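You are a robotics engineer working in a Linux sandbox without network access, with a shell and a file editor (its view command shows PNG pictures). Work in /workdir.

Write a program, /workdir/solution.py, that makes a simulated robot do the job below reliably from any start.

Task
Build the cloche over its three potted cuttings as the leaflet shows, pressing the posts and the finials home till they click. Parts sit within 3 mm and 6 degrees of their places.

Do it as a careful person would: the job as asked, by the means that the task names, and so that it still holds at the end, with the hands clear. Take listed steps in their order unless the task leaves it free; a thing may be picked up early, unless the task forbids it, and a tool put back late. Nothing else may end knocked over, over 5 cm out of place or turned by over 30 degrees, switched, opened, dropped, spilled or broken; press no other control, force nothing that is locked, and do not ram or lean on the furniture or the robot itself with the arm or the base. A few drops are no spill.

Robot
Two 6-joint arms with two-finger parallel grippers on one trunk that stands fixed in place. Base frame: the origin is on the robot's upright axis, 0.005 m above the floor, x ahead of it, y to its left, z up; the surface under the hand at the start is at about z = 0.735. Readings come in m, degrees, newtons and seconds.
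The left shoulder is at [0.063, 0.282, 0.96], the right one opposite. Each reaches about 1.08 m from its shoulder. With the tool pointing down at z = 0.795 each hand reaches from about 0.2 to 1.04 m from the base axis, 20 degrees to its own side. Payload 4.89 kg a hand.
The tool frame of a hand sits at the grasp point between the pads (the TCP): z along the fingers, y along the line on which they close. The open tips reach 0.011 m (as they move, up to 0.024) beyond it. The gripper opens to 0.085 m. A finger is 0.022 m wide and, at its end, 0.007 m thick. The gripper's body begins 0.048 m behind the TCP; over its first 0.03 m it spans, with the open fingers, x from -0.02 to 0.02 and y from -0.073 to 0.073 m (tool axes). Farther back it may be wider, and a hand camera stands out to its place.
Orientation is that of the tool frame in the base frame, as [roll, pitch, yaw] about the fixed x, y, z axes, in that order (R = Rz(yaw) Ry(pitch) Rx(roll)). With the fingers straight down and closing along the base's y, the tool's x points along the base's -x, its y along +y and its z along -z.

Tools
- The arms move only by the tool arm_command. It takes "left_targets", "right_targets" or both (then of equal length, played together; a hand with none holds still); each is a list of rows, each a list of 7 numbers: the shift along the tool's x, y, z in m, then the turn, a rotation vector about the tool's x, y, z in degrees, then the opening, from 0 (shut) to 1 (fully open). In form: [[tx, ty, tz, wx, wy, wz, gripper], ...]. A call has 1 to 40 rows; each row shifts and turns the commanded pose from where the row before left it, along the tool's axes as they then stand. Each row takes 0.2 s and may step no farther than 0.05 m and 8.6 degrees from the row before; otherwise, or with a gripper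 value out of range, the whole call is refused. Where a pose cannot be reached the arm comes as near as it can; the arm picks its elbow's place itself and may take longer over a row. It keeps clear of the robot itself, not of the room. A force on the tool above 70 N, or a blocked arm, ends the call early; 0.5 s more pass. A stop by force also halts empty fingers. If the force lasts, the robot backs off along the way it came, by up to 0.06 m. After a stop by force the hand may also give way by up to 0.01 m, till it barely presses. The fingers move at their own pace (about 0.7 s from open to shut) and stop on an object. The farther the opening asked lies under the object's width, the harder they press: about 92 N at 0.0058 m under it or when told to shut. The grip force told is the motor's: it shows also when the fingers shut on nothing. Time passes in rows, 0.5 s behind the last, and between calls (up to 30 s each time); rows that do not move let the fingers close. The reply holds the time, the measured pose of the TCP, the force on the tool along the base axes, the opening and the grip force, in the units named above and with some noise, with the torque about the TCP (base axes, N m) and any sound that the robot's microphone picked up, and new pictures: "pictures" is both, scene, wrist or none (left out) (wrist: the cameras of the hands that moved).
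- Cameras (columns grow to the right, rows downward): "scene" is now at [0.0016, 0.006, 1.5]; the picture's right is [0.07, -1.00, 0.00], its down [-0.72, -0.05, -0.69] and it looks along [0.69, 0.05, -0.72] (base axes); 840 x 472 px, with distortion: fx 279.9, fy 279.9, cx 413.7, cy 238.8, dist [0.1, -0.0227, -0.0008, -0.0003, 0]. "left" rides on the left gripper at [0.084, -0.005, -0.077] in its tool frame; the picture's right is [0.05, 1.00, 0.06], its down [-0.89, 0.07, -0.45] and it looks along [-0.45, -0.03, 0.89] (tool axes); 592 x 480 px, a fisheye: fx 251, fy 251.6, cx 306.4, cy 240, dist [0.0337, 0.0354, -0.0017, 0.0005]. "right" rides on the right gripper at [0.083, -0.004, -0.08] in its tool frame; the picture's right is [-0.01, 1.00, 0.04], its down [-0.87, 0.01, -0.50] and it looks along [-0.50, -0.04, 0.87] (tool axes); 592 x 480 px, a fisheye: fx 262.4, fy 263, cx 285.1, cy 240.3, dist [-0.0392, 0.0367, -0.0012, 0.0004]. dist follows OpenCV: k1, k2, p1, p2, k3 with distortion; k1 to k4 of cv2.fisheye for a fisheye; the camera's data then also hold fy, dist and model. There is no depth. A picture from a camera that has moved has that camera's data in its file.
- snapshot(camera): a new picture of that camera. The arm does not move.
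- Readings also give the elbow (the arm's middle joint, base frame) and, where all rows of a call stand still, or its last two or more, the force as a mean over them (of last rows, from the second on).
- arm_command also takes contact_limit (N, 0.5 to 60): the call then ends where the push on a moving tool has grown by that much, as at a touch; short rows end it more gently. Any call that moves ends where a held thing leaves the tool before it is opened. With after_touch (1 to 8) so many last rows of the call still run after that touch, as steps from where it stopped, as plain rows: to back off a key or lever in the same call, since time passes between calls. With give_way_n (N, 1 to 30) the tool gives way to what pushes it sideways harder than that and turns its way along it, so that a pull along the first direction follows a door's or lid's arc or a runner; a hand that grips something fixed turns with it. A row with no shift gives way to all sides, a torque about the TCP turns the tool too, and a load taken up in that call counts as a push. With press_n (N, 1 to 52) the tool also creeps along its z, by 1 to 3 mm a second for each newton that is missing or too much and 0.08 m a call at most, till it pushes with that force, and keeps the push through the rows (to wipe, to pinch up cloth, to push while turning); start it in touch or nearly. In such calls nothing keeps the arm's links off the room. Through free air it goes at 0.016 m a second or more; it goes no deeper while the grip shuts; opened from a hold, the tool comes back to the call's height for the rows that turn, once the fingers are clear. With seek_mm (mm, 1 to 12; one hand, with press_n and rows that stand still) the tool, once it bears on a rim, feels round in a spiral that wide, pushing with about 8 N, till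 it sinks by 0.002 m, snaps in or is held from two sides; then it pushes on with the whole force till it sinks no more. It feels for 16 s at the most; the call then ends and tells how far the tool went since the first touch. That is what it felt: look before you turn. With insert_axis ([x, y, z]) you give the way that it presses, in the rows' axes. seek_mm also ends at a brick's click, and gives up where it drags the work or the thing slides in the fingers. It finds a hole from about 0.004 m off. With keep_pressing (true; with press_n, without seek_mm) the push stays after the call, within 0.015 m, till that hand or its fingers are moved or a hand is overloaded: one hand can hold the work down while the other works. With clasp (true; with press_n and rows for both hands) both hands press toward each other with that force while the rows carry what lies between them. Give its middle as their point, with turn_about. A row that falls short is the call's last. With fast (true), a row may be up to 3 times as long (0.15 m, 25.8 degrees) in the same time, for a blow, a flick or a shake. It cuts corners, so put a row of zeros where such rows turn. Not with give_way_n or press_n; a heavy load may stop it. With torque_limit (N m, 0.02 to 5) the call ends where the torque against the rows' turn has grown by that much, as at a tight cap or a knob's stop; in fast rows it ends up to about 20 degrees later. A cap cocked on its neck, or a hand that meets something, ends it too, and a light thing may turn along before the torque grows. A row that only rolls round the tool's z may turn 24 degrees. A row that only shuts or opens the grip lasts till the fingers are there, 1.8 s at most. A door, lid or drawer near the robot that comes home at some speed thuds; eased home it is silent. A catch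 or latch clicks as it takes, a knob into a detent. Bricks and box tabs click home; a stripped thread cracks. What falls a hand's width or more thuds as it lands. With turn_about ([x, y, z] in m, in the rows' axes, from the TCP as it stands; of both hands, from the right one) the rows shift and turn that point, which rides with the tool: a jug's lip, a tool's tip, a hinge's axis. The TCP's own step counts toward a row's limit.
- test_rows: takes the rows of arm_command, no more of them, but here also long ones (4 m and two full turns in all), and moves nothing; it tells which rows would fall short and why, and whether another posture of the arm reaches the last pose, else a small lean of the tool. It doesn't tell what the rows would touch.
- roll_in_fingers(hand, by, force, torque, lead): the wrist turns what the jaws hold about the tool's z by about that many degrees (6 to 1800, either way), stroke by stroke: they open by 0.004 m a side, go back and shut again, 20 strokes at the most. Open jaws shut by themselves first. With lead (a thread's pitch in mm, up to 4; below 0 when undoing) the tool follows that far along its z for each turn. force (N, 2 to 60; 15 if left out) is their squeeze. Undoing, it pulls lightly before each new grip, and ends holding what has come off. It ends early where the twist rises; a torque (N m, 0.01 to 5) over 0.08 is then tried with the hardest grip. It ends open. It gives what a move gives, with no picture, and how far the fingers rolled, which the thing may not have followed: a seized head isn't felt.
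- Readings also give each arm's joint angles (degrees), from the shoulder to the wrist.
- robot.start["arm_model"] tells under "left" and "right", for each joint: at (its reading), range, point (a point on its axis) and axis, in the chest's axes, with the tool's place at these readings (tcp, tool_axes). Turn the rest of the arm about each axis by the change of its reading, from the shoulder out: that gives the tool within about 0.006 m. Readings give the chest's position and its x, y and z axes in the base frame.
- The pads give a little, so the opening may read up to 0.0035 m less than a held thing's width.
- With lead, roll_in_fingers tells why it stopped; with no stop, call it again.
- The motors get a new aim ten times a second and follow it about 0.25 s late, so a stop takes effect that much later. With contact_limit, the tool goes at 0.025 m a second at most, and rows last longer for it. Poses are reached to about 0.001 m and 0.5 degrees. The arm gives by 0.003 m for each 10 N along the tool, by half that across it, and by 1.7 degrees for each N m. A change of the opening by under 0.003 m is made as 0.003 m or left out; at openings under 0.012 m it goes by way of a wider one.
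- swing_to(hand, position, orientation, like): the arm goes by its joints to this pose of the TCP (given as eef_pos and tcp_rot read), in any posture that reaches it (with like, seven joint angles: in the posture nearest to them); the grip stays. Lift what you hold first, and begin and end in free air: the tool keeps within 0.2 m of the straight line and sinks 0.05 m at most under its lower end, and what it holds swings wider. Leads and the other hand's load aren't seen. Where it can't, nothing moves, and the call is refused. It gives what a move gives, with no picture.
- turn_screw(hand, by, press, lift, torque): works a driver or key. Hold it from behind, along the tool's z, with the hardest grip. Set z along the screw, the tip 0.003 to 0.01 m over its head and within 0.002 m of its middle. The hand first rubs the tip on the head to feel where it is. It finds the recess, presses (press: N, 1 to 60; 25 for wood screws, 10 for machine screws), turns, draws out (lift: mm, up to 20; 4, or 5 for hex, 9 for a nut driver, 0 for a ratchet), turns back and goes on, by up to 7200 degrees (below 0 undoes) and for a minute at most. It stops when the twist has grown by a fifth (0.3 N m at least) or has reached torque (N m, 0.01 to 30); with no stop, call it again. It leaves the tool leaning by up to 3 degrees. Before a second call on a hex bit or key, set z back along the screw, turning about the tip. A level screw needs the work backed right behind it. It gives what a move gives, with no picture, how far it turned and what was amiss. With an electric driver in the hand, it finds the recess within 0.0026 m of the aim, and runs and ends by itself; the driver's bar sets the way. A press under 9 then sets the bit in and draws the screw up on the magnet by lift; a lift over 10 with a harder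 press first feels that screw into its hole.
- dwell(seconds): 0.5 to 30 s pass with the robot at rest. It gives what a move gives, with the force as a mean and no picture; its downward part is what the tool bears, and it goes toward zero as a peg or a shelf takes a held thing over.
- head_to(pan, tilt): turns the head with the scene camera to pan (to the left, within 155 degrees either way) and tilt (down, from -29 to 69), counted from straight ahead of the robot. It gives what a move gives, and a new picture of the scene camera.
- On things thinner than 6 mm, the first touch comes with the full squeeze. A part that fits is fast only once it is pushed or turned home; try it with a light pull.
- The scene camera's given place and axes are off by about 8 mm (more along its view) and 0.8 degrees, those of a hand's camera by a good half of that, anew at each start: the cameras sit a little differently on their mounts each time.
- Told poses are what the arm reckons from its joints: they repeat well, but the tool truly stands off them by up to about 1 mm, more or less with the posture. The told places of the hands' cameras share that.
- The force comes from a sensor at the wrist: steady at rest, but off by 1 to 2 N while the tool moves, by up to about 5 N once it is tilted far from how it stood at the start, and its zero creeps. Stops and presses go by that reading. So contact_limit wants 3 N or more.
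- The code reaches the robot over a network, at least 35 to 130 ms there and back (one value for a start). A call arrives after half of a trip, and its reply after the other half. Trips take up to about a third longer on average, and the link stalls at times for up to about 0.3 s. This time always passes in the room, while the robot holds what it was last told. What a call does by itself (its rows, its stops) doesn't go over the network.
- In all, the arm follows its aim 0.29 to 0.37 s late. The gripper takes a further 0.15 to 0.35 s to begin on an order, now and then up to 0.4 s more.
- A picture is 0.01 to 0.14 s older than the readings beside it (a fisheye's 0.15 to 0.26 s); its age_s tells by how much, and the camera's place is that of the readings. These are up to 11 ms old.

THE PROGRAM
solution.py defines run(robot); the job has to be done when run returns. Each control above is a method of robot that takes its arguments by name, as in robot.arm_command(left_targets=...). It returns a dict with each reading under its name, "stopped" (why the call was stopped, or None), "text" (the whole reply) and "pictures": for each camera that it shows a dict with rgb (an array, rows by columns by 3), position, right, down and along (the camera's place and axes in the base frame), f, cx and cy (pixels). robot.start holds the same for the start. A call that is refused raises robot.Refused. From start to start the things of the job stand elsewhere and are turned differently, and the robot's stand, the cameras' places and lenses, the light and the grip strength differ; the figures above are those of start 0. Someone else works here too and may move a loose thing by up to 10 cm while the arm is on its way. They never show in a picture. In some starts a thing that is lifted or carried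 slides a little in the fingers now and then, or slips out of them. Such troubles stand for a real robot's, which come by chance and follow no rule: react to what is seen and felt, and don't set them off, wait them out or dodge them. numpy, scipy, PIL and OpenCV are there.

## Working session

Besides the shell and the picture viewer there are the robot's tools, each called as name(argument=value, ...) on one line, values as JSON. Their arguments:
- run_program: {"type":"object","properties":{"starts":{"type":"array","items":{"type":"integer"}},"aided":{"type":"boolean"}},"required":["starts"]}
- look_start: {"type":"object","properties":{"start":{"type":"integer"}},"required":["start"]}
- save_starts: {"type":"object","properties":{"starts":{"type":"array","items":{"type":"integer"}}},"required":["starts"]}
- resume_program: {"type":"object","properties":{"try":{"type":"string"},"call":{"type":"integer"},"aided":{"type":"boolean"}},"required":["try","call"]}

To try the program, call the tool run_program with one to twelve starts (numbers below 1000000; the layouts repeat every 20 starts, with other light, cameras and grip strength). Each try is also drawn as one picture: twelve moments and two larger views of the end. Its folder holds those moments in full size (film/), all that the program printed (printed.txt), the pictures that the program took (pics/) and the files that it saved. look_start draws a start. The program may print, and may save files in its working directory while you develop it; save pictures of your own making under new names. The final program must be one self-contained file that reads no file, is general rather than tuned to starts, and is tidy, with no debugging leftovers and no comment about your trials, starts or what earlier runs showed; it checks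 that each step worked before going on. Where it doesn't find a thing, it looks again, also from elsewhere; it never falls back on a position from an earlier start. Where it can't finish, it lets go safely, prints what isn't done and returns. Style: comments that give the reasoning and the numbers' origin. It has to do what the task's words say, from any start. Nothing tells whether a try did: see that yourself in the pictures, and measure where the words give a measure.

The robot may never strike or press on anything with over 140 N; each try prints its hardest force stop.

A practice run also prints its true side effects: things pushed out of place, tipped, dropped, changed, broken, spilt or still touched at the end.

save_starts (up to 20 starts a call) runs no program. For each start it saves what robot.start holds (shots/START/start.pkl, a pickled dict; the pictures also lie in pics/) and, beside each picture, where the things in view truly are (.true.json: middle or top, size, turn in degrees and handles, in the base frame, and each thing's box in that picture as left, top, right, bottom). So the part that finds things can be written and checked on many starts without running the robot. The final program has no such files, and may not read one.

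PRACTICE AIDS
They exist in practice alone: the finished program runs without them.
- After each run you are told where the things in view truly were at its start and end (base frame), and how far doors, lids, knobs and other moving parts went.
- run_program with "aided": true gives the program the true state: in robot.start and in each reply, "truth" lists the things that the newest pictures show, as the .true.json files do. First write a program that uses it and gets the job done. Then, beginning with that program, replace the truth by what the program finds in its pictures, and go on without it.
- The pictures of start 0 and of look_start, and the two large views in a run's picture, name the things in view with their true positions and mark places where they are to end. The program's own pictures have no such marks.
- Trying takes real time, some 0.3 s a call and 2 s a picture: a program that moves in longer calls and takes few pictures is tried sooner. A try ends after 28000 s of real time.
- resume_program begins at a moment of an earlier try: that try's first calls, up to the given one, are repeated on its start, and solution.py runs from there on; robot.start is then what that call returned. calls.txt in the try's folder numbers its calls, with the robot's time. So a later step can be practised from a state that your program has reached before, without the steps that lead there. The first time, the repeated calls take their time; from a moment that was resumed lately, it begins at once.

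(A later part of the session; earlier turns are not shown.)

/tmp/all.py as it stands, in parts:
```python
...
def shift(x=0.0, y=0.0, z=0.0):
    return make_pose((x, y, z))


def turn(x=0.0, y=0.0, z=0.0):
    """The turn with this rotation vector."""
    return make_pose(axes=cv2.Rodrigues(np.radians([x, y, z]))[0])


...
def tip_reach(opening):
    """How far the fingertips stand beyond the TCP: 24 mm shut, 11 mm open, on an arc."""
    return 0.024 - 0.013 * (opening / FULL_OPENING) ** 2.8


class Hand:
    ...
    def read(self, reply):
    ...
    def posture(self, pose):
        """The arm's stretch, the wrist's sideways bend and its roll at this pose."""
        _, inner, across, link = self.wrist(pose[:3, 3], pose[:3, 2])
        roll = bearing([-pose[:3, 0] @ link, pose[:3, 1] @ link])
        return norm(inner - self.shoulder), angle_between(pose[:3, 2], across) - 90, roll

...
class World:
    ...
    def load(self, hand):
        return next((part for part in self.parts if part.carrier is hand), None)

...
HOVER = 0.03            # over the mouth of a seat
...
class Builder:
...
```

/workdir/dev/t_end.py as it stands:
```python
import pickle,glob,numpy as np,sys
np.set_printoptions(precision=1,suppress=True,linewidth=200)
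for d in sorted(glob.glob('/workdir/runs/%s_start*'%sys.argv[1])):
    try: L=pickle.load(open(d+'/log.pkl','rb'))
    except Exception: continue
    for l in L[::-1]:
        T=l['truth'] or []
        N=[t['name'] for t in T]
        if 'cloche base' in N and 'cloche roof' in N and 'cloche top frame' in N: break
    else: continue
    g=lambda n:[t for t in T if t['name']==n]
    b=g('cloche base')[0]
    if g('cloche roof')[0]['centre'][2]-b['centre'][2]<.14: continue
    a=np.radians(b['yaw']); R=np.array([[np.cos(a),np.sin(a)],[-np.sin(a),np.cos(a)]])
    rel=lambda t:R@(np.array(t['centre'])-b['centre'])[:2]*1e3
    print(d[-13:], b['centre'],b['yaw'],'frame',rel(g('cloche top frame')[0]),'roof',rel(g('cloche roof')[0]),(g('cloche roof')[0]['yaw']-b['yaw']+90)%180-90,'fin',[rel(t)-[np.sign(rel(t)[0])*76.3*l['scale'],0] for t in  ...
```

```bash
cd /workdir; export OMP_NUM_THREADS=1; sed -i "s/    for l in L\[::-1\]:/    if not L or 'scale' not in L[-1]: continue\n    for l in L[::-1]:/; s/print(d\[-13:\], b\['centre'\],b\['yaw'\],/print(d[14:],/" dev/t_end.py; python dev/t_end.py '0[12][0-9]' | sed 's/array//g'
```

```text
014_start0 frame [1.2 0.7] roof [2.2 0.4] -1.0 fin [([ 2.5, -1.2]), ([1.6, 1. ])]
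014_start1 frame [0. 0.] roof [ 1.  -0.3] 1.0 fin [([ 1.4, -0.9]), ([0.5, 0.3])]
014_start19 frame [0. 0.] roof [ 0.1 -1. ] 0.0 fin [([-0.3, -1. ]), ([ 0.5, -2. ])]
014_start9 frame [-1.   0.3] roof [-1.   0.3] 0.0 fin [([-0.8,  0.7]), ([-1.1, -0.1])]
015_start22 frame [ 0.9 -0.3] roof [ 1.5 -1.6] 0.0 fin [([ 2.1, -1.2]), ([ 2.3, -1.4])]
015_start23 frame [0. 0.] roof [-1.   0.1] 0.0 fin [([ 0.1, -0.1])]
015_start24 frame [0. 0.] roof [ 1. -1.] 0.0 fin [([ 0.7, -0.3]), ([ 1.3, -1.7])]
015_start25 frame [0.1 1. ] roof [ 1.  -0.1] 0.0 fin []
015_start26 frame [ 1.  -0.3] roof [1.2 0.7] 0.0 fin [([1.1, 0.4]), ([1.4, 1. ])]
015_start28 frame [0. 0.] roof [0.9 1.1] 0.0 fin [([1. , 1.3]), ([0.8, 1.8])]
015_start30 frame [0. 0.] roof [ 1.  -0.1] 0.0 fin [([0.1, 1. ]), ([ 1. , -0.2])]
017_start14 frame [0. 0.] roof [1.5 1.7] 1.0 fin [([1.6, 0.5]), ([1.7, 2. ])]
017_start22 frame [-1.3 -0.6] roof [-3.2  0. ] 0.0 fin [([-3. ,  0.2]), ([-2. ,  0.5])]
017_start25 frame [0. 0.] roof [ 0.9 -1.1] 0.0 fin [([ 0. , -0.6]), ([ 1.9, -0.5])]
017_start27 frame [1.  0.2] roof [1.8 1.3] 0.0 fin [([1.3, 1.5]), ([2.3, 1.1])]
017_start32 frame [0. 0.] roof [1.9 0.6] 0.0 fin [([0.3, 1. ]), ([ 2.6, -0.1])]
017_start39 frame [ 0.1 -1. ] roof [-0.9 -1.1] 0.0 fin [([-1.4, -1. ]), ([-1.5, -2.1])]
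018_start22 frame [-0.9  0.3] roof [-1.6  1.6] 0.0 fin [([-2.7,  1.1]), ([-1.7,  1.5])]
019_start23 frame [-1.   0.1] roof [-1.   0.1] 0.0 fin [([-2.1,  0.2])]
019_start40 frame [-1.   0.3] roof [-1.   0.3] 0.0 fin [([-0.9,  0.9]), ([-1.8,  0.9])]
019_start51 frame [0. 0.] roof [ 1.  -0.1] 0.0 fin [([ 1., -1.]), ([ 0.8, -0.2])]
019_start53 frame [ 0.2 -1. ] roof [ 0.2 -1. ] 1.0 fin [([ 0.4, -3. ]), ([0.1, 0. ])]
019_start55 frame [1.2 0.8] roof [1.3 1.8] 0.0 fin [([1.2, 2.6]), ([1.5, 1. ])]
019_start56 frame [0. 0.] roof [-0.3 -1. ] 1.0 fin [([-1.1,  0.3]), ([-0.5, -2. ])]
019_start57 frame [0. 0.] roof [-0.8  1.1] 0.0 fin [([-1.3,  0.9]), ([-0.5,  0.4])]
019_start58 frame [ 0.2 -1. ] roof [-0.5 -2.2] 0.0 fin [([ 0.2, -1.6]), ([-0.2, -2.5])]
020_start23 frame [-1.   0.1] roof [-1.   0.1] 0.0 fin [([-2.1,  0.2])]
021_start23 frame [-0.1 -1. ] roof [-1.1 -0.9] 0.0 fin [([-0.2, -1.1]), ([-0.9, -0.9])]
021_start51 frame [ 1.  -0.1] roof [ 0.7 -2.1] 0.0 fin [([ 0.9, -2. ]), ([ 0.6, -2.2])]
021_start53 frame [1.1 0.9] roof [1.1 1.9] 0.0 fin [([1.3, 1.9]), ([1.8, 0.9])]
021_start61 frame [-1.   0.3] roof [-0.7  1.2] 0.0 fin [([-0.2,  0.6]), ([-1.1,  1.9])]
021_start62 frame [0. 0.] roof [-0.3 -0.9] 1.0 fin [([-0.9, -1.3]), ([ 0.2, -0.5])]
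021_start64 frame [0. 0.] roof [-1.  -0.1] 0.0 fin [([-0.8,  0.9]), ([-1.3, -0. ])]
021_start66 frame [0. 0.] roof [ 1.9 -0.5] 0.0 fin [([ 1.1, -0.8]), ([ 2.5, -1.2])]
021_start68 frame [0. 0.] roof [1.  0.1] 0.0 fin [([0.6, 0.3]), ([ 1.4, -0.2])]
028_start41 frame [-1.   0.3] roof [-2.5 -1.4] 0.0 fin [([-2.4, -2. ]), ([-2.6, -0.8])]
028_start43 frame [0. 0.] roof [-2.   0.1] 0.0 fin [([-1.9,  0.2])]
028_start44 frame [1. 0.] roof [ 2. -1.] 0.0 fin [([1.7, 0. ])]
028_start46 frame [0. 0.] roof [0.3 1. ] 0.0 fin []
028_start50 frame [0. 0.] roof [-0.2 -1. ] 0.0 fin [([ 0.3, -1.8]), ([ 0.4, -0.3])]
028_start58 frame [-0.2  1. ] roof [-0.4  1.9] 0.0 fin [([-0.7,  2.3])]
029_start46 frame [0. 0.] roof [1.5 1.7] 0.0 fin [([0.6, 1.6])]
```

```bash
cd /workdir; export OMP_NUM_THREADS=1; cat > dev/t_end2.py <<'E'
import pickle,glob,numpy as np,sys
np.set_printoptions(precision=1,suppress=True,linewidth=200)
A={0:[],1:[],2:[]};F={0:[],1:[],2:[]};B={0:[],1:[],2:[]}
for d in sorted(glob.glob('/workdir/runs/%s_start*'%sys.argv[1])):
    try: L=pickle.load(open(d+'/log.pkl','rb'))
    except Exception: continue
    if not L or 'scale' not in L[-1]: continue
    S={}
    for l in L:
        if l['tag']!='install': continue
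        T=l['truth'] or []
        N=[t['name'] for t in T]
        if not('cloche base' in N and 'cloche roof' in N and 'cloche top frame' in N): continue
        g=lambda n:[t for t in T if t['name']==n]
        b=g('cloche base')[0]
        if g('cloche roof')[0]['centre'][2]-b['centre'][2]<.14: continue
        a=np.radians(b['yaw']); R=np.array([[np.cos(a),np.sin(a)],[-np.sin(a),np.cos(a)]])
        rel=lambda t:R@(np.array(t['centre'])-b['centre'])[:2]*1e3
        fs=[np.sign(rel(t)[0]) for t in g('brass finial') if t['centre'][2]-b['centre'][2]>.18]
        S[len(fs)]=(rel(g('cloche top frame')[0]),rel(g('cloche roof')[0]),R@np.array(b['centre'][:2])*1e3,fs)
    if len(S)==3:
        print(d[14:],*['| %s %s %s %s'%(S[k][1],S[k][1]-S[k][0],S[k][2]-S[0][2],np.array(S[k][3])) for k in sorted(S)])
        for k in S: A[k].append(S[k][1]);F[k].append(S[k][0])
for k in A: print(k,np.sqrt((np.array(A[k])**2).mean(0)),np.sqrt((np.array(F[k])**2).mean(0)))
E
python dev/t_end2.py '0[12][0-9]'
```

```text
014_start0 | [-1.2 -0.7] [-1.2 -0.7] [0. 0.] [] | [-1.2 -0.7] [-1.2 -0.7] [0. 0.] [1.] | [2.2 0.4] [ 1.  -0.3] [0. 0.] [ 1. -1.]
014_start1 | [0. 0.] [0. 0.] [0. 0.] [] | [ 1.  -0.3] [ 1.  -0.3] [0. 0.] [1.] | [ 1.  -0.3] [ 1.  -0.3] [0. 0.] [-1.  1.]
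014_start19 | [0. 0.] [0. 0.] [0. 0.] [] | [ 0.1 -1. ] [ 0.1 -1. ] [0. 0.] [1.] | [ 0.1 -1. ] [ 0.1 -1. ] [0. 0.] [-1.  1.]
014_start9 | [-1.   0.3] [0. 0.] [0. 0.] [] | [-1.   0.3] [0. 0.] [0. 0.] [-1.] | [-1.   0.3] [0. 0.] [0. 0.] [-1.  1.]
015_start22 | [0. 0.] [-0.9  0.3] [0. 0.] [] | [ 2.5 -2. ] [ 1.5 -1.6] [0. 0.] [1.] | [ 1.5 -1.6] [ 0.6 -1.3] [0. 0.] [ 1. -1.]
015_start24 | [1. 0.] [1. 0.] [0. 0.] [] | [ 1. -1.] [ 1. -1.] [0. 0.] [-1.] | [ 1. -1.] [ 1. -1.] [0. 0.] [-1.  1.]
015_start26 | [ 1.  -0.3] [0. 0.] [0. 0.] [] | [ 1.  -0.3] [0. 0.] [0. 0.] [1.] | [1.2 0.7] [0.3 1. ] [0. 0.] [ 1. -1.]
015_start28 | [-0.1  1. ] [-0.1  1. ] [0. 0.] [] | [-0.1  1. ] [-0.1  1. ] [0. 0.] [1.] | [0.9 1.1] [0.9 1.1] [0. 0.] [-1.  1.]
015_start30 | [0. 0.] [0. 0.] [0. 0.] [] | [0. 0.] [0. 0.] [0. 0.] [-1.] | [ 1.  -0.1] [ 1.  -0.1] [0. 0.] [ 1. -1.]
017_start14 | [-0.4  0.9] [0. 0.] [0. 0.] [] | [1.5 1.7] [1.8 0.8] [0. 0.] [1.] | [1.5 1.7] [1.5 1.7] [0. 0.] [-1.  1.]
017_start22 | [-1.6  1.6] [-0.6  1.3] [0. 0.] [] | [-1.6  1.6] [-0.6  1.3] [0. 0.] [1.] | [-3.2  0. ] [-1.9  0.7] [0.3 0.9] [-1.  1.]
017_start25 | [ 1.  -0.1] [ 1.  -0.1] [0. 0.] [] | [ 0.9 -1.1] [ 0.9 -1.1] [0. 0.] [-1.] | [ 0.9 -1.1] [ 0.9 -1.1] [0. 0.] [-1.  1.]
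017_start27 | [0. 0.] [0. 0.] [0. 0.] [] | [0.8 1.1] [0.8 1.1] [0. 0.] [1.] | [1.8 1.3] [0.8 1.1] [0. 0.] [ 1. -1.]
017_start32 | [-1.  -0.3] [0. 0.] [0. 0.] [] | [1.  0.3] [1.  0.3] [0. 0.] [1.] | [1.9 0.6] [1.9 0.6] [0. 0.] [ 1. -1.]
017_start39 | [ 0.1 -1. ] [ 0.1 -1. ] [0. 0.] [] | [-1.9 -1.1] [-1.9 -1.1] [0. 0.] [-1.] | [-0.9 -1.1] [-1.  -0.1] [0. 0.] [-1.  1.]
019_start40 | [-1.   0.3] [-1.   0.3] [0. 0.] [] | [-1.   0.3] [-1.   0.3] [0. 0.] [1.] | [-1.   0.3] [0. 0.] [0. 0.] [-1.  1.]
019_start51 | [ 1.  -0.1] [ 1.  -0.1] [0. 0.] [] | [ 1.  -0.1] [ 1.  -0.1] [0. 0.] [1.] | [ 1.  -0.1] [ 1.  -0.1] [0. 0.] [-1.  1.]
019_start53 | [ 0.2 -1. ] [0. 0.] [0. 0.] [] | [ 1.1 -0.8] [1.  0.2] [0. 0.] [1.] | [ 0.2 -1. ] [0. 0.] [0. 0.] [-1.  1.]
019_start55 | [2.1 0.6] [ 1.  -0.2] [0. 0.] [] | [1.2 0.8] [0. 0.] [0. 0.] [-1.] | [1.3 1.8] [0.2 1. ] [0. 0.] [ 1. -1.]
019_start56 | [-0.3 -1. ] [-0.3 -1. ] [0. 0.] [] | [-0.3 -1. ] [-0.3 -1. ] [0. 0.] [1.] | [-0.3 -1. ] [-0.3 -1. ] [0. 0.] [ 1. -1.]
019_start57 | [-1.   0.2] [-1.   0.2] [0. 0.] [] | [-0.8  1.1] [-0.8  1.1] [0. 0.] [1.] | [-0.8  1.1] [-0.8  1.1] [0. 0.] [-1.  1.]
019_start58 | [-0.7 -1.2] [-1.  -0.2] [0. 0.] [] | [-0.7 -1.2] [-1.  -0.2] [0. 0.] [1.] | [-0.5 -2.2] [-0.7 -1.2] [0. 0.] [ 1. -1.]
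021_start23 | [-0.1 -1. ] [0. 0.] [0. 0.] [] | [-1.1 -0.9] [-1.   0.1] [0. 0.] [-1.] | [-1.1 -0.9] [-1.   0.1] [0. 0.] [ 1. -1.]
021_start51 | [ 0.9 -1.1] [-0.1 -1. ] [0. 0.] [] | [ 0.9 -1.1] [-0.1 -1. ] [0. 0.] [-1.] | [ 0.7 -2.1] [-0.2 -2. ] [0. 0.] [-1.  1.]
021_start53 | [1.1 0.9] [0. 0.] [0. 0.] [] | [1.1 0.9] [0. 0.] [0. 0.] [1.] | [1.1 1.9] [0.1 1. ] [0. 0.] [ 1. -1.]
021_start61 | [-0.7  1.2] [0.3 1. ] [0. 0.] [] | [-0.4  2.2] [0.6 1.9] [0. 0.] [1.] | [-0.7  1.2] [0.3 1. ] [0. 0.] [-1.  1.]
021_start62 | [0. 0.] [0. 0.] [0. 0.] [] | [-0.7 -1.9] [-0.3 -0.9] [0.3 0.9] [1.] | [-0.3 -0.9] [-0.3 -0.9] [0. 0.] [-1.  1.]
021_start64 | [0. 0.] [0. 0.] [0. 0.] [] | [-1.  -0.1] [-1.  -0.1] [0. 0.] [-1.] | [-1.  -0.1] [-1.  -0.1] [0. 0.] [ 1. -1.]
021_start66 | [1.2 0.7] [ 1.  -0.3] [0. 0.] [] | [2.2 0.4] [ 1.9 -0.5] [0. 0.] [1.] | [ 1.9 -0.5] [ 1.9 -0.5] [0. 0.] [ 1. -1.]
021_start68 | [-1.  -0.1] [-1.  -0.1] [0. 0.] [] | [-1.  -0.1] [-1.  -0.1] [0. 0.] [1.] | [1.  0.1] [1.  0.1] [0. 0.] [-1.  1.]
028_start41 | [-1.4  2.5] [-0.7  1.2] [0. 0.] [] | [1.2 0.7] [ 1.  -0.3] [-2.5 -1.4] [1.] | [-2.5 -1.4] [-1.5 -1.6] [-3.4 -1.1] [-1.  1.]
028_start50 | [0. 0.] [0. 0.] [0. 0.] [] | [-0.2 -1. ] [-0.2 -1. ] [0. 0.] [-1.] | [-0.2 -1. ] [-0.2 -1. ] [0. 0.] [-1.  1.]
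0 [0.9 0.8] [0.5 0.5]
1 [1.1 1. ] [0.5 0.5]
2 [1.3 1.1] [0.6 0.5]
```

```bash
cd /workdir; export OMP_NUM_THREADS=1; cat > dev/t_end3.py <<'E'
import pickle,glob,numpy as np,sys
np.set_printoptions(precision=1,suppress=True,linewidth=200)
O=[]
for d in sorted(glob.glob('/workdir/runs/%s_start*'%sys.argv[1])):
    try: L=pickle.load(open(d+'/log.pkl','rb'))
    except Exception: continue
    if not L or 'scale' not in L[-1]: continue
    for l in L[::-1]:
        T=l['truth'] or []
        g=lambda n:[t for t in T if t['name']==n]
        if g('cloche base') and g('cloche roof') and len(g('grooved post'))==4 and len([t for t in g('brass finial') if t['centre'][2]>.9])==2: break
    else: continue
    b=g('cloche base')[0]; c=lambda *N:np.mean([t['centre'][:2] for n in N for t in g(n)],0)*1e3
    a=np.radians(b['yaw']); R=np.array([[np.cos(a),np.sin(a)],[-np.sin(a),np.cos(a)]])
    o=R@(c('cloche roof','brass finial')-c('cloche base','grooved post')); O.append(o)
O=np.array(O); print(len(O),O.T,np.sort(np.linalg.norm(O,axis=1)),sep='\n')
E
python dev/t_end3.py '0[12][0-9]'
```

```text
33
[[ 2.1  1.   0.1 -0.9  2.   1.2  0.8  0.8  0.5  1.8 -2.2  1.   1.8  1.9 -1.5 -1.7 -0.9  0.9  0.6  0.9 -0.4 -1.1 -0.6 -1.1  0.7  1.2 -0.2 -0.5 -1.   2.2  1.  -2.1  0.1]
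 [-0.1 -0.3 -1.7  0.5 -1.4 -1.4  0.8  1.8  0.3  1.3  0.5 -0.7  1.5  0.8 -1.4  0.9  0.8 -0.7 -1.1  1.9 -0.9  0.6 -2.2 -0.7 -2.3  1.2  1.3 -1.3  0.1 -1.1  0.5 -1.7 -1.2]]
[0.6 1.  1.  1.  1.  1.1 1.1 1.2 1.2 1.2 1.2 1.3 1.3 1.3 1.3 1.4 1.7 1.7 1.8 2.  2.  2.  2.1 2.1 2.1 2.2 2.3 2.3 2.3 2.4 2.4 2.5 2.7]
```

```bash
cd /workdir; cmp solution.py final_v2.py && echo same
```

```text
same
```

run_program(starts=[140,143,145,147,149,150,152,155,156,159])

```text
start 140: the program ran to its end; ended at 828 s after 453 calls; force stops 0; side effects: none; picture: runs/031_start140/film.png
truly, at the start (base frame, m): cloche base middle [0.727, 0.09, 0.747], turned -74.0 degrees; potted coleus cutting middle [0.866, 0.036, 0.776], turned -39.0 degrees; potted coleus cutting middle [0.569, 0.085, 0.776], turned -111.0 degrees; potted coleus cutting middle [0.865, -0.049, 0.776], turned -126.0 degrees; short acrylic pane middle [0.693, 0.383, 0.793], turned 55.0 degrees; short acrylic pane middle [0.72, 0.364, 0.793], turned 55.0 degrees; long acrylic pane middle [0.748, 0.345, 0.793], turned 55.0 degrees; long acrylic pane middle [0.775, 0.326, 0.793], turned 55.0 degrees; cloche top frame middle [0.685, -0.192, 0.742], turned -68.0 degrees; cloche roof middle [0.952, -0.165, 0.773], turned -172.0 degrees; grooved post middle [0.602, 0.443, 0.806], turned 163.0 degrees; grooved post middle [0.596, 0.396, 0.806], turned 167.0 degrees; grooved post middle [0.589, 0.35, 0.806], turned -126.0 degrees; grooved post middle [0.582, 0.304, 0.806], turned 105.0 degrees; brass finial middle [0.557, -0.197, 0.742], turned -154.0 degrees; brass finial middle [0.777, -0.431, 0.742], turned -10.0 degrees
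truly, at the end (base frame, m): cloche base middle [0.727, 0.091, 0.747], turned -74.0 degrees; potted coleus cutting middle [0.714, 0.138, 0.784], turned -128.0 degrees; potted coleus cutting middle [0.74, 0.044, 0.784], turned 145.0 degrees; potted coleus cutting middle [0.727, 0.091, 0.784], turned 70.0 degrees; short acrylic pane middle [0.703, 0.171, 0.81], turned 16.0 degrees; short acrylic pane middle [0.751, 0.01, 0.81], turned 16.0 degrees; long acrylic pane middle [0.673, 0.075, 0.81], turned -74.0 degrees; long acrylic pane middle [0.781, 0.106, 0.81], turned -74.0 degrees; cloche top frame middle [0.727, 0.09, 0.869], turned 106.0 degrees; cloche roof middle [0.728, 0.091, 0.906], turned -74.0 degrees; grooved post middle [0.696, -0.006, 0.809], turned 106.0 degrees; grooved post middle [0.649, 0.156, 0.809], turned 106.0 degrees; grooved post middle [0.757, 0.187, 0.809], turned -164.0 degrees; grooved post middle [0.804, 0.025, 0.809], turned -164.0 degrees; brass finial middle [0.707, 0.163, 0.94], turned -13.0 degrees; brass finial middle [0.749, 0.02, 0.94], turned 52.0 degrees
The cloche is built.

start 143: the program ran to its end; ended at 844 s after 429 calls; force stops 0; side effects: none; picture: runs/031_start143/film.png
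truly, at the start (base frame, m): cloche base middle [0.702, 0.115, 0.749], turned -87.0 degrees; potted coleus cutting middle [0.513, 0.02, 0.779], turned -155.0 degrees; potted coleus cutting middle [0.485, 0.122, 0.779], turned -5.0 degrees; potted coleus cutting middle [0.491, -0.345, 0.779], turned 63.0 degrees; short acrylic pane middle [0.562, 0.32, 0.797], turned 118.0 degrees; short acrylic pane middle [0.593, 0.337, 0.797], turned 118.0 degrees; long acrylic pane middle [0.624, 0.354, 0.797], turned 118.0 degrees; long acrylic pane middle [0.655, 0.37, 0.797], turned 118.0 degrees; cloche top frame middle [0.535, -0.168, 0.743], turned -92.0 degrees; cloche roof middle [0.706, -0.213, 0.776], turned -106.0 degrees; grooved post middle [0.419, 0.384, 0.81], turned -47.0 degrees; grooved post middle [0.429, 0.336, 0.81], turned -134.0 degrees; grooved post middle [0.439, 0.288, 0.81], turned 82.0 degrees; grooved post middle [0.449, 0.24, 0.81], turned -116.0 degrees; brass finial middle [0.437, -0.21, 0.744], turned -108.0 degrees; brass finial middle [0.587, -0.323, 0.744], turned -16.0 degrees
truly, at the end (base frame, m): cloche base middle [0.701, 0.116, 0.749], turned -87.0 degrees; potted coleus cutting middle [0.698, 0.166, 0.787], turned 73.0 degrees; potted coleus cutting middle [0.703, 0.066, 0.787], turned 74.0 degrees; potted coleus cutting middle [0.701, 0.115, 0.787], turned 36.0 degrees; short acrylic pane middle [0.695, 0.204, 0.814], turned -177.0 degrees; short acrylic pane middle [0.706, 0.028, 0.814], turned -177.0 degrees; long acrylic pane middle [0.643, 0.113, 0.814], turned 93.0 degrees; long acrylic pane middle [0.76, 0.118, 0.814], turned 93.0 degrees; cloche top frame middle [0.701, 0.116, 0.876], turned 93.0 degrees; cloche roof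 middle [0.702, 0.116, 0.916], turned -87.0 degrees; grooved post middle [0.755, 0.207, 0.813], turned 3.0 degrees; grooved post middle [0.764, 0.031, 0.813], turned -177.0 degrees; grooved post middle [0.637, 0.201, 0.813], turned 3.0 degrees; grooved post middle [0.647, 0.025, 0.813], turned -87.0 degrees; brass finial middle [0.706, 0.038, 0.951], turned 93.0 degrees; brass finial middle [0.697, 0.194, 0.951], turned 94.0 degrees
The cloche is built.

start 145: the program ran to its end; ended at 868 s after 493 calls; force stops 0; side effects: none; picture: runs/031_start145/film.png
truly, at the start (base frame, m): cloche base middle [0.651, 0.129, 0.751], turned 4.0 degrees; potted coleus cutting middle [0.484, 0.111, 0.782], turned -85.0 degrees; potted coleus cutting middle [0.839, 0.043, 0.782], turned 114.0 degrees; potted coleus cutting middle [0.672, -0.04, 0.782], turned 47.0 degrees; short acrylic pane middle [0.668, 0.364, 0.799], turned 100.0 degrees; short acrylic pane middle [0.702, 0.37, 0.799], turned 100.0 degrees; long acrylic pane middle [0.737, 0.376, 0.799], turned 100.0 degrees; long acrylic pane middle [0.772, 0.382, 0.799], turned 100.0 degrees; cloche top frame middle [0.556, -0.173, 0.745], turned -88.0 degrees; cloche roof middle [0.817, -0.202, 0.778], turned 100.0 degrees; grooved post middle [0.533, 0.444, 0.813], turned 113.0 degrees; grooved post middle [0.533, 0.395, 0.813], turned -38.0 degrees; grooved post middle [0.532, 0.346, 0.813], turned -165.0 degrees; grooved post middle [0.532, 0.298, 0.813], turned 34.0 degrees; brass finial middle [0.559, -0.35, 0.746], turned -28.0 degrees; brass finial middle [0.659, -0.122, 0.746], turned -146.0 degrees
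truly, at the end (base frame, m): cloche base middle [0.65, 0.129, 0.751], turned 4.0 degrees; potted coleus cutting middle [0.601, 0.125, 0.789], turned -79.0 degrees; potted coleus cutting middle [0.701, 0.132, 0.789], turned 72.0 degrees; potted coleus cutting middle [0.651, 0.128, 0.789], turned 50.0 degrees; short acrylic pane middle [0.563, 0.123, 0.817], turned 94.0 degrees; short acrylic pane middle [0.738, 0.134, 0.817], turned 94.0 degrees; long acrylic pane middle [0.647, 0.187, 0.817], turned -176.0 degrees; long acrylic pane middle [0.654, 0.071, 0.817], turned -176.0 degrees; cloche top frame middle [0.651, 0.129, 0.878], turned 4.0 degrees; cloche roof middle [0.65, 0.128, 0.918], turned -176.0 degrees; grooved post middle [0.566, 0.065, 0.816], turned 94.0 degrees; grooved post middle [0.742, 0.076, 0.816], turned -86.0 degrees; grooved post middle [0.734, 0.193, 0.816], turned -86.0 degrees; grooved post middle [0.559, 0.182, 0.816], turned 4.0 degrees; brass finial middle [0.572, 0.122, 0.953], turned -178.0 degrees; brass finial middle [0.728, 0.133, 0.953], turned 71.0 degrees
Setback: the left arm was stopped: stopped in row 14 (left hand): the held thing left the tool; the commanded pose is now the measured one.
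The cloche is built.

start 147: the program ran to its end; ended at 826 s after 433 calls; force stops 0; side effects: none; picture: runs/031_start147/film.png
truly, at the start (base frame, m): cloche base middle [0.661, -0.076, 0.747], turned -99.0 degrees; potted coleus cutting middle [0.798, 0.094, 0.778], turned 125.0 degrees; potted coleus cutting middle [0.487, -0.081, 0.778], turned 114.0 degrees; potted coleus cutting middle [0.622, 0.104, 0.778], turned 10.0 degrees; short acrylic pane middle [0.666, 0.199, 0.795], turned 71.0 degrees; short acrylic pane middle [0.699, 0.187, 0.795], turned 71.0 degrees; long acrylic pane middle [0.733, 0.176, 0.795], turned 71.0 degrees; long acrylic pane middle [0.766, 0.165, 0.795], turned 71.0 degrees; cloche top frame middle [0.56, -0.332, 0.742], turned -84.0 degrees; cloche roof middle [0.733, -0.341, 0.774], turned -87.0 degrees; grooved post middle [0.555, 0.169, 0.809], turned 172.0 degrees; grooved post middle [0.548, 0.121, 0.809], turned -53.0 degrees; grooved post middle [0.541, 0.072, 0.809], turned 93.0 degrees; grooved post middle [0.535, 0.024, 0.809], turned -86.0 degrees; brass finial middle [0.478, -0.518, 0.743], turned -128.0 degrees; brass finial middle [0.601, -0.49, 0.743], turned -3.0 degrees
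truly, at the end (base frame, m): cloche base middle [0.661, -0.076, 0.747], turned -99.0 degrees; potted coleus cutting middle [0.669, -0.026, 0.786], turned 40.0 degrees; potted coleus cutting middle [0.654, -0.126, 0.786], turned -1.0 degrees; potted coleus cutting middle [0.661, -0.075, 0.786], turned 91.0 degrees; short acrylic pane middle [0.674, 0.011, 0.813], turned -9.0 degrees; short acrylic pane middle [0.647, -0.163, 0.813], turned -9.0 degrees; long acrylic pane middle [0.603, -0.066, 0.813], turned -99.0 degrees; long acrylic pane middle [0.718, -0.085, 0.813], turned -99.0 degrees; cloche top frame middle [0.661, -0.076, 0.874], turned -99.0 degrees; cloche roof middle [0.661, -0.076, 0.914], turned 81.0 degrees; grooved post middle [0.589, -0.153, 0.812], turned 171.0 degrees; grooved post middle [0.732, 0.001, 0.812], turned -99.0 degrees; grooved post middle [0.704, -0.172, 0.812], turned 80.0 degrees; grooved post middle [0.617, 0.02, 0.812], turned -99.0 degrees; brass finial middle [0.649, -0.153, 0.949], turned 53.0 degrees; brass finial middle [0.673, 0.001, 0.949], turned 51.0 degrees
The cloche is built.

start 149: the program ran to its end; ended at 921 s after 473 calls; force stops 0; side effects: none; picture: runs/031_start149/film.png
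truly, at the start (base frame, m): cloche base middle [0.824, -0.024, 0.759], turned -48.0 degrees; potted coleus cutting middle [0.636, 0.044, 0.788], turned 77.0 degrees; potted coleus cutting middle [0.674, -0.017, 0.788], turned 9.0 degrees; potted coleus cutting middle [0.664, -0.093, 0.788], turned -14.0 degrees; short acrylic pane middle [0.824, 0.204, 0.805], turned 123.0 degrees; short acrylic pane middle [0.853, 0.222, 0.805], turned 123.0 degrees; long acrylic pane middle [0.882, 0.241, 0.805], turned 123.0 degrees; long acrylic pane middle [0.91, 0.259, 0.805], turned 123.0 degrees; cloche top frame middle [0.67, -0.319, 0.753], turned -106.0 degrees; cloche roof middle [0.847, -0.411, 0.785], turned -26.0 degrees; grooved post middle [0.7, 0.284, 0.818], turned -7.0 degrees; grooved post middle [0.693, 0.238, 0.818], turned 63.0 degrees; grooved post middle [0.686, 0.191, 0.818], turned 144.0 degrees; grooved post middle [0.679, 0.144, 0.818], turned -145.0 degrees; brass finial middle [0.573, -0.429, 0.754], turned 24.0 degrees; brass finial middle [0.642, -0.555, 0.754], turned 17.0 degrees
truly, at the end (base frame, m): cloche base middle [0.704, -0.026, 0.759], turned -72.0 degrees; potted coleus cutting middle [0.689, 0.021, 0.796], turned -41.0 degrees; potted coleus cutting middle [0.719, -0.072, 0.796], turned -78.0 degrees; potted coleus cutting middle [0.704, -0.025, 0.796], turned -161.0 degrees; short acrylic pane middle [0.678, 0.056, 0.822], turned -163.0 degrees; short acrylic pane middle [0.73, -0.108, 0.822], turned -162.0 degrees; long acrylic pane middle [0.649, -0.043, 0.822], turned 108.0 degrees; long acrylic pane middle [0.758, -0.009, 0.822], turned 107.0 degrees; cloche top frame middle [0.704, -0.025, 0.882], turned -72.0 degrees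; cloche roof middle [0.705, -0.025, 0.92], turned 108.0 degrees; grooved post middle [0.624, 0.038, 0.821], turned -72.0 degrees; grooved post middle [0.675, -0.124, 0.821], turned 17.0 degrees; grooved post middle [0.732, 0.073, 0.821], turned 107.0 degrees; grooved post middle [0.784, -0.09, 0.821], turned -72.0 degrees; brass finial middle [0.681, 0.047, 0.954], turned -79.0 degrees; brass finial middle [0.728, -0.097, 0.954], turned 101.0 degrees
The cloche is built.

start 150: the program ran to its end; ended at 901 s after 462 calls; force stops 0; side effects: none; picture: runs/031_start150/film.png
truly, at the start (base frame, m): cloche base middle [0.795, 0.021, 0.744], turned 98.0 degrees; potted coleus cutting middle [0.583, 0.101, 0.775], turned 119.0 degrees; potted coleus cutting middle [0.59, -0.084, 0.775], turned -66.0 degrees; potted coleus cutting middle [0.576, 0.016, 0.775], turned 131.0 degrees; short acrylic pane middle [0.774, 0.269, 0.792], turned 79.0 degrees; short acrylic pane middle [0.809, 0.262, 0.792], turned 79.0 degrees; long acrylic pane middle [0.843, 0.255, 0.792], turned 79.0 degrees; long acrylic pane middle [0.878, 0.248, 0.792], turned 79.0 degrees; cloche top frame middle [0.624, -0.236, 0.738], turned -85.0 degrees; cloche roof middle [0.84, -0.227, 0.771], turned 161.0 degrees; grooved post middle [0.591, 0.344, 0.806], turned -173.0 degrees; grooved post middle [0.591, 0.295, 0.806], turned 164.0 degrees; grooved post middle [0.591, 0.246, 0.806], turned -67.0 degrees; grooved post middle [0.591, 0.197, 0.806], turned 110.0 degrees; brass finial middle [0.779, -0.447, 0.739], turned -155.0 degrees; brass finial middle [0.634, -0.382, 0.739], turned 126.0 degrees
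truly, at the end (base frame, m): cloche base middle [0.737, 0.041, 0.744], turned 99.0 degrees; potted coleus cutting middle [0.745, -0.009, 0.783], turned 8.0 degrees; potted coleus cutting middle [0.73, 0.091, 0.783], turned -117.0 degrees; potted coleus cutting middle [0.738, 0.041, 0.783], turned -25.0 degrees; short acrylic pane middle [0.751, -0.046, 0.81], turned 9.0 degrees; short acrylic pane middle [0.724, 0.128, 0.81], turned 9.0 degrees; long acrylic pane middle [0.678, 0.032, 0.81], turned -81.0 degrees; long acrylic pane middle [0.795, 0.049, 0.81], turned -81.0 degrees; cloche top frame middle [0.737, 0.041, 0.872], turned -81.0 degrees; cloche roof middle [0.737, 0.04, 0.912], turned -82.0 degrees; grooved post middle [0.665, 0.12, 0.809], turned -171.0 degrees; grooved post middle [0.782, 0.138, 0.809], turned 98.0 degrees; grooved post middle [0.808, -0.037, 0.809], turned -82.0 degrees; grooved post middle [0.691, -0.055, 0.809], turned 98.0 degrees; brass finial middle [0.726, 0.118, 0.947], turned 95.0 degrees; brass finial middle [0.748, -0.038, 0.947], turned 53.0 degrees
Setback: the fingers shut to 0.0 mm on the finial.
The cloche is built.

start 152: the program ran to its end; ended at 744 s after 426 calls; force stops 0; side effects: none; picture: runs/031_start152/film.png
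truly, at the start (base frame, m): cloche base middle [0.618, 0.07, 0.756], turned -107.0 degrees; potted coleus cutting middle [0.469, 0.191, 0.785], turned -83.0 degrees; potted coleus cutting middle [0.49, 0.083, 0.785], turned 95.0 degrees; potted coleus cutting middle [0.795, 0.049, 0.785], turned -117.0 degrees; short acrylic pane middle [0.627, 0.294, 0.802], turned 115.0 degrees; short acrylic pane middle [0.658, 0.308, 0.802], turned 115.0 degrees; long acrylic pane middle [0.688, 0.322, 0.802], turned 115.0 degrees; long acrylic pane middle [0.718, 0.335, 0.802], turned 115.0 degrees; cloche top frame middle [0.496, -0.141, 0.751], turned -95.0 degrees; cloche roof middle [0.689, -0.182, 0.782], turned 1.0 degrees; grooved post middle [0.595, 0.461, 0.815], turned 70.0 degrees; grooved post middle [0.563, 0.427, 0.815], turned -120.0 degrees; grooved post middle [0.531, 0.394, 0.815], turned -22.0 degrees; grooved post middle [0.499, 0.361, 0.815], turned 41.0 degrees; brass finial middle [0.713, -0.318, 0.752], turned 68.0 degrees; brass finial middle [0.615, -0.291, 0.752], turned -10.0 degrees
truly, at the end (base frame, m): cloche base middle [0.618, 0.07, 0.756], turned -107.0 degrees; potted coleus cutting middle [0.618, 0.07, 0.793], turned -24.0 degrees; potted coleus cutting middle [0.605, 0.024, 0.793], turned 169.0 degrees; potted coleus cutting middle [0.632, 0.117, 0.793], turned 121.0 degrees; short acrylic pane middle [0.593, -0.009, 0.818], turned 163.0 degrees; short acrylic pane middle [0.642, 0.15, 0.818], turned 163.0 degrees; long acrylic pane middle [0.565, 0.087, 0.818], turned 73.0 degrees; long acrylic pane middle [0.671, 0.054, 0.818], turned 73.0 degrees; cloche top frame middle [0.618, 0.07, 0.877], turned -107.0 degrees; cloche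 roof middle [0.618, 0.07, 0.914], turned 74.0 degrees; grooved post middle [0.695, 0.134, 0.817], turned -17.0 degrees; grooved post middle [0.541, 0.006, 0.817], turned 164.0 degrees; grooved post middle [0.647, -0.026, 0.817], turned -107.0 degrees; grooved post middle [0.589, 0.166, 0.817], turned -16.0 degrees; brass finial middle [0.597, -0.001, 0.947], turned 13.0 degrees; brass finial middle [0.639, 0.141, 0.947], turned -106.0 degrees
The cloche is built.

start 155: the program ran to its end; ended at 817 s after 441 calls; force stops 0; side effects: none; picture: runs/031_start155/film.png
truly, at the start (base frame, m): cloche base middle [0.844, -0.03, 0.756], turned 10.0 degrees; potted coleus cutting middle [0.665, 0.339, 0.785], turned -70.0 degrees; potted coleus cutting middle [0.672, -0.071, 0.785], turned 162.0 degrees; potted coleus cutting middle [0.603, -0.138, 0.785], turned -76.0 degrees; short acrylic pane middle [0.828, -0.25, 0.802], turned 62.0 degrees; short acrylic pane middle [0.859, -0.266, 0.802], turned 62.0 degrees; long acrylic pane middle [0.889, -0.282, 0.802], turned -117.0 degrees; long acrylic pane middle [0.92, -0.298, 0.802], turned 62.0 degrees; cloche top frame middle [0.663, -0.297, 0.75], turned -110.0 degrees; cloche roof middle [0.908, 0.22, 0.782], turned 120.0 degrees; grooved post middle [0.678, 0.244, 0.816], turned -126.0 degrees; grooved post middle [0.688, 0.198, 0.816], turned 122.0 degrees; grooved post middle [0.697, 0.151, 0.816], turned 105.0 degrees; grooved post middle [0.706, 0.104, 0.816], turned 100.0 degrees; brass finial middle [0.651, -0.483, 0.751], turned -99.0 degrees; brass finial middle [0.57, -0.481, 0.751], turned 178.0 degrees
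truly, at the end (base frame, m): cloche base middle [0.727, -0.071, 0.756], turned 10.0 degrees; potted coleus cutting middle [0.777, -0.062, 0.793], turned -60.0 degrees; potted coleus cutting middle [0.678, -0.079, 0.793], turned 171.0 degrees; potted coleus cutting middle [0.728, -0.071, 0.793], turned -157.0 degrees; short acrylic pane middle [0.812, -0.056, 0.82], turned 100.0 degrees; short acrylic pane middle [0.643, -0.084, 0.82], turned 100.0 degrees; long acrylic pane middle [0.737, -0.127, 0.82], turned -170.0 degrees; long acrylic pane middle [0.718, -0.014, 0.82], turned 10.0 degrees; cloche top frame middle [0.727, -0.07, 0.88], turned -170.0 degrees; cloche roof middle [0.729, -0.07, 0.918], turned -170.0 degrees; grooved post middle [0.821, -0.113, 0.819], turned -171.0 degrees; grooved post middle [0.802, 0.0, 0.819], turned -171.0 degrees; grooved post middle [0.652, -0.142, 0.819], turned -170.0 degrees; grooved post middle [0.633, -0.029, 0.819], turned 10.0 degrees; brass finial middle [0.653, -0.083, 0.953], turned -171.0 degrees; brass finial middle [0.804, -0.057, 0.953], turned 175.0 degrees
The cloche is built.

start 156: the program ran to its end; ended at 1029 s after 494 calls; force stops 0; side effects: none; picture: runs/031_start156/film.png
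truly, at the start (base frame, m): cloche base middle [0.793, 0.09, 0.745], turned -75.0 degrees; potted coleus cutting middle [0.641, 0.138, 0.775], turned -178.0 degrees; potted coleus cutting middle [0.887, -0.068, 0.775], turned -8.0 degrees; potted coleus cutting middle [0.624, 0.027, 0.775], turned -41.0 degrees; short acrylic pane middle [0.848, 0.332, 0.791], turned 93.0 degrees; short acrylic pane middle [0.882, 0.334, 0.791], turned 93.0 degrees; long acrylic pane middle [0.916, 0.336, 0.791], turned 93.0 degrees; long acrylic pane middle [0.95, 0.338, 0.791], turned 93.0 degrees; cloche top frame middle [0.673, -0.185, 0.739], turned -98.0 degrees; cloche roof middle [0.882, -0.226, 0.771], turned 105.0 degrees; grooved post middle [0.731, 0.46, 0.805], turned 29.0 degrees; grooved post middle [0.737, 0.413, 0.805], turned 86.0 degrees; grooved post middle [0.742, 0.366, 0.805], turned 17.0 degrees; grooved post middle [0.747, 0.319, 0.805], turned -152.0 degrees; brass finial middle [0.737, -0.33, 0.74], turned -137.0 degrees; brass finial middle [0.677, -0.318, 0.74], turned -82.0 degrees
truly, at the end (base frame, m): cloche base middle [0.732, 0.07, 0.745], turned -75.0 degrees; potted coleus cutting middle [0.719, 0.117, 0.782], turned 152.0 degrees; potted coleus cutting middle [0.731, 0.071, 0.782], turned 67.0 degrees; potted coleus cutting middle [0.746, 0.023, 0.782], turned -71.0 degrees; short acrylic pane middle [0.71, 0.152, 0.809], turned 15.0 degrees; short acrylic pane middle [0.755, -0.013, 0.809], turned 15.0 degrees; long acrylic pane middle [0.788, 0.084, 0.809], turned -75.0 degrees; long acrylic pane middle [0.677, 0.056, 0.809], turned -75.0 degrees; cloche top frame middle [0.733, 0.071, 0.868], turned -75.0 degrees; cloche roof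 middle [0.952, -0.155, 0.771], turned 104.0 degrees; grooved post middle [0.699, -0.027, 0.808], turned 15.0 degrees; grooved post middle [0.655, 0.138, 0.808], turned 15.0 degrees; grooved post middle [0.765, 0.167, 0.808], turned 105.0 degrees; grooved post middle [0.809, 0.002, 0.808], turned -164.0 degrees; brass finial middle [0.737, -0.33, 0.74], turned -137.0 degrees; brass finial middle [0.677, -0.318, 0.74], turned -82.0 degrees
Setback: the fingers shut to 0.0 mm on the roof.
Setback: no hand can take the roof to its place.
Setback: no hand can take the roof to its place.
Setback: no hand can take the roof to its place.
Setback: no hand can take the roof to its place.
Setback: no hand can take the roof to its place.
Setback: no hand can take the roof to its place.
Setback: no hand can take the roof to its place.
Setback: no hand can take the roof to its place.
Giving up: no hand can take the roof to its place.
Not built in: roof, finial, finial.

start 159: the program ran to its end; ended at 1018 s after 508 calls; force stops 0; side effects: none; picture: runs/031_start159/film.png
truly, at the start (base frame, m): cloche base middle [0.788, 0.103, 0.747], turned -2.0 degrees; potted coleus cutting middle [0.922, 0.254, 0.777], turned 46.0 degrees; potted coleus cutting middle [0.913, -0.096, 0.777], turned -120.0 degrees; potted coleus cutting middle [0.639, 0.176, 0.777], turned -27.0 degrees; short acrylic pane middle [0.862, -0.255, 0.794], turned 106.0 degrees; short acrylic pane middle [0.895, -0.246, 0.794], turned 106.0 degrees; long acrylic pane middle [0.928, -0.237, 0.794], turned 106.0 degrees; long acrylic pane middle [0.96, -0.228, 0.794], turned 106.0 degrees; cloche top frame middle [0.74, -0.099, 0.742], turned -114.0 degrees; cloche roof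 middle [0.798, 0.292, 0.774], turned -96.0 degrees; grooved post middle [0.613, 0.45, 0.807], turned 78.0 degrees; grooved post middle [0.62, 0.403, 0.807], turned 41.0 degrees; grooved post middle [0.628, 0.356, 0.807], turned -139.0 degrees; grooved post middle [0.635, 0.309, 0.807], turned 41.0 degrees; brass finial middle [0.688, -0.255, 0.743], turned 93.0 degrees; brass finial middle [0.614, -0.197, 0.743], turned 152.0 degrees
truly, at the end (base frame, m): cloche base middle [0.738, 0.102, 0.747], turned -15.0 degrees; potted coleus cutting middle [0.739, 0.102, 0.785], turned -14.0 degrees; potted coleus cutting middle [0.691, 0.115, 0.785], turned -75.0 degrees; potted coleus cutting middle [0.786, 0.09, 0.785], turned -72.0 degrees; short acrylic pane middle [0.656, 0.123, 0.811], turned -105.0 degrees; short acrylic pane middle [0.821, 0.08, 0.811], turned -104.0 degrees; long acrylic pane middle [0.724, 0.046, 0.811], turned 165.0 degrees; long acrylic pane middle [0.754, 0.157, 0.811], turned 165.0 degrees; cloche top frame middle [0.739, 0.102, 0.871], turned 165.0 degrees; cloche roof middle [0.741, 0.103, 0.909], turned 165.0 degrees; grooved post middle [0.641, 0.068, 0.81], turned -15.0 degrees; grooved post middle [0.67, 0.178, 0.81], turned 165.0 degrees; grooved post middle [0.806, 0.025, 0.81], turned 166.0 degrees; grooved post middle [0.835, 0.135, 0.81], turned 166.0 degrees; brass finial middle [0.667, 0.122, 0.944], turned 165.0 degrees; brass finial middle [0.814, 0.083, 0.944], turned 166.0 degrees
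Setback: the long pane is not where it was.
Setback: the long pane is not where it was.
The cloche is built.
```

```bash
cd /workdir; export OMP_NUM_THREADS=1; cat > /tmp/t.py <<'E'
exec(open('/workdir/dev/rl.py').read())
st=pickle.load(open('/workdir/shots/0/start.pkl','rb')); b=Builder(types.SimpleNamespace(start=st)); w=b.world
k=w.kit['roof']; P=shift(.952,-.155,.733)@turn(z=104); T=shift(z=tip_reach(0))
for h in b.hands:
    print(h.side,[round(h.posture(shift(z=k.lift)@P@g)[0],3) for g in k.grips],[round(min(h.posture(shift(z=HOVER)@P@g@T@turn(x=t)@inv(T))[0] for t in(-20,20)),3) for g in k.grips])
E
python /tmp/t.py
```

```text
left [np.float64(0.968), np.float64(1.003), np.float64(1.038), np.float64(0.968), np.float64(0.935), np.float64(0.905)] [np.float64(0.91), np.float64(0.941), np.float64(0.973), np.float64(0.91), np.float64(0.88), np.float64(0.853)]
right [np.float64(0.839), np.float64(0.838), np.float64(0.838), np.float64(0.839), np.float64(0.841), np.float64(0.845)] [np.float64(0.751), np.float64(0.749), np.float64(0.749), np.float64(0.751), np.float64(0.754), np.float64(0.759)]
```

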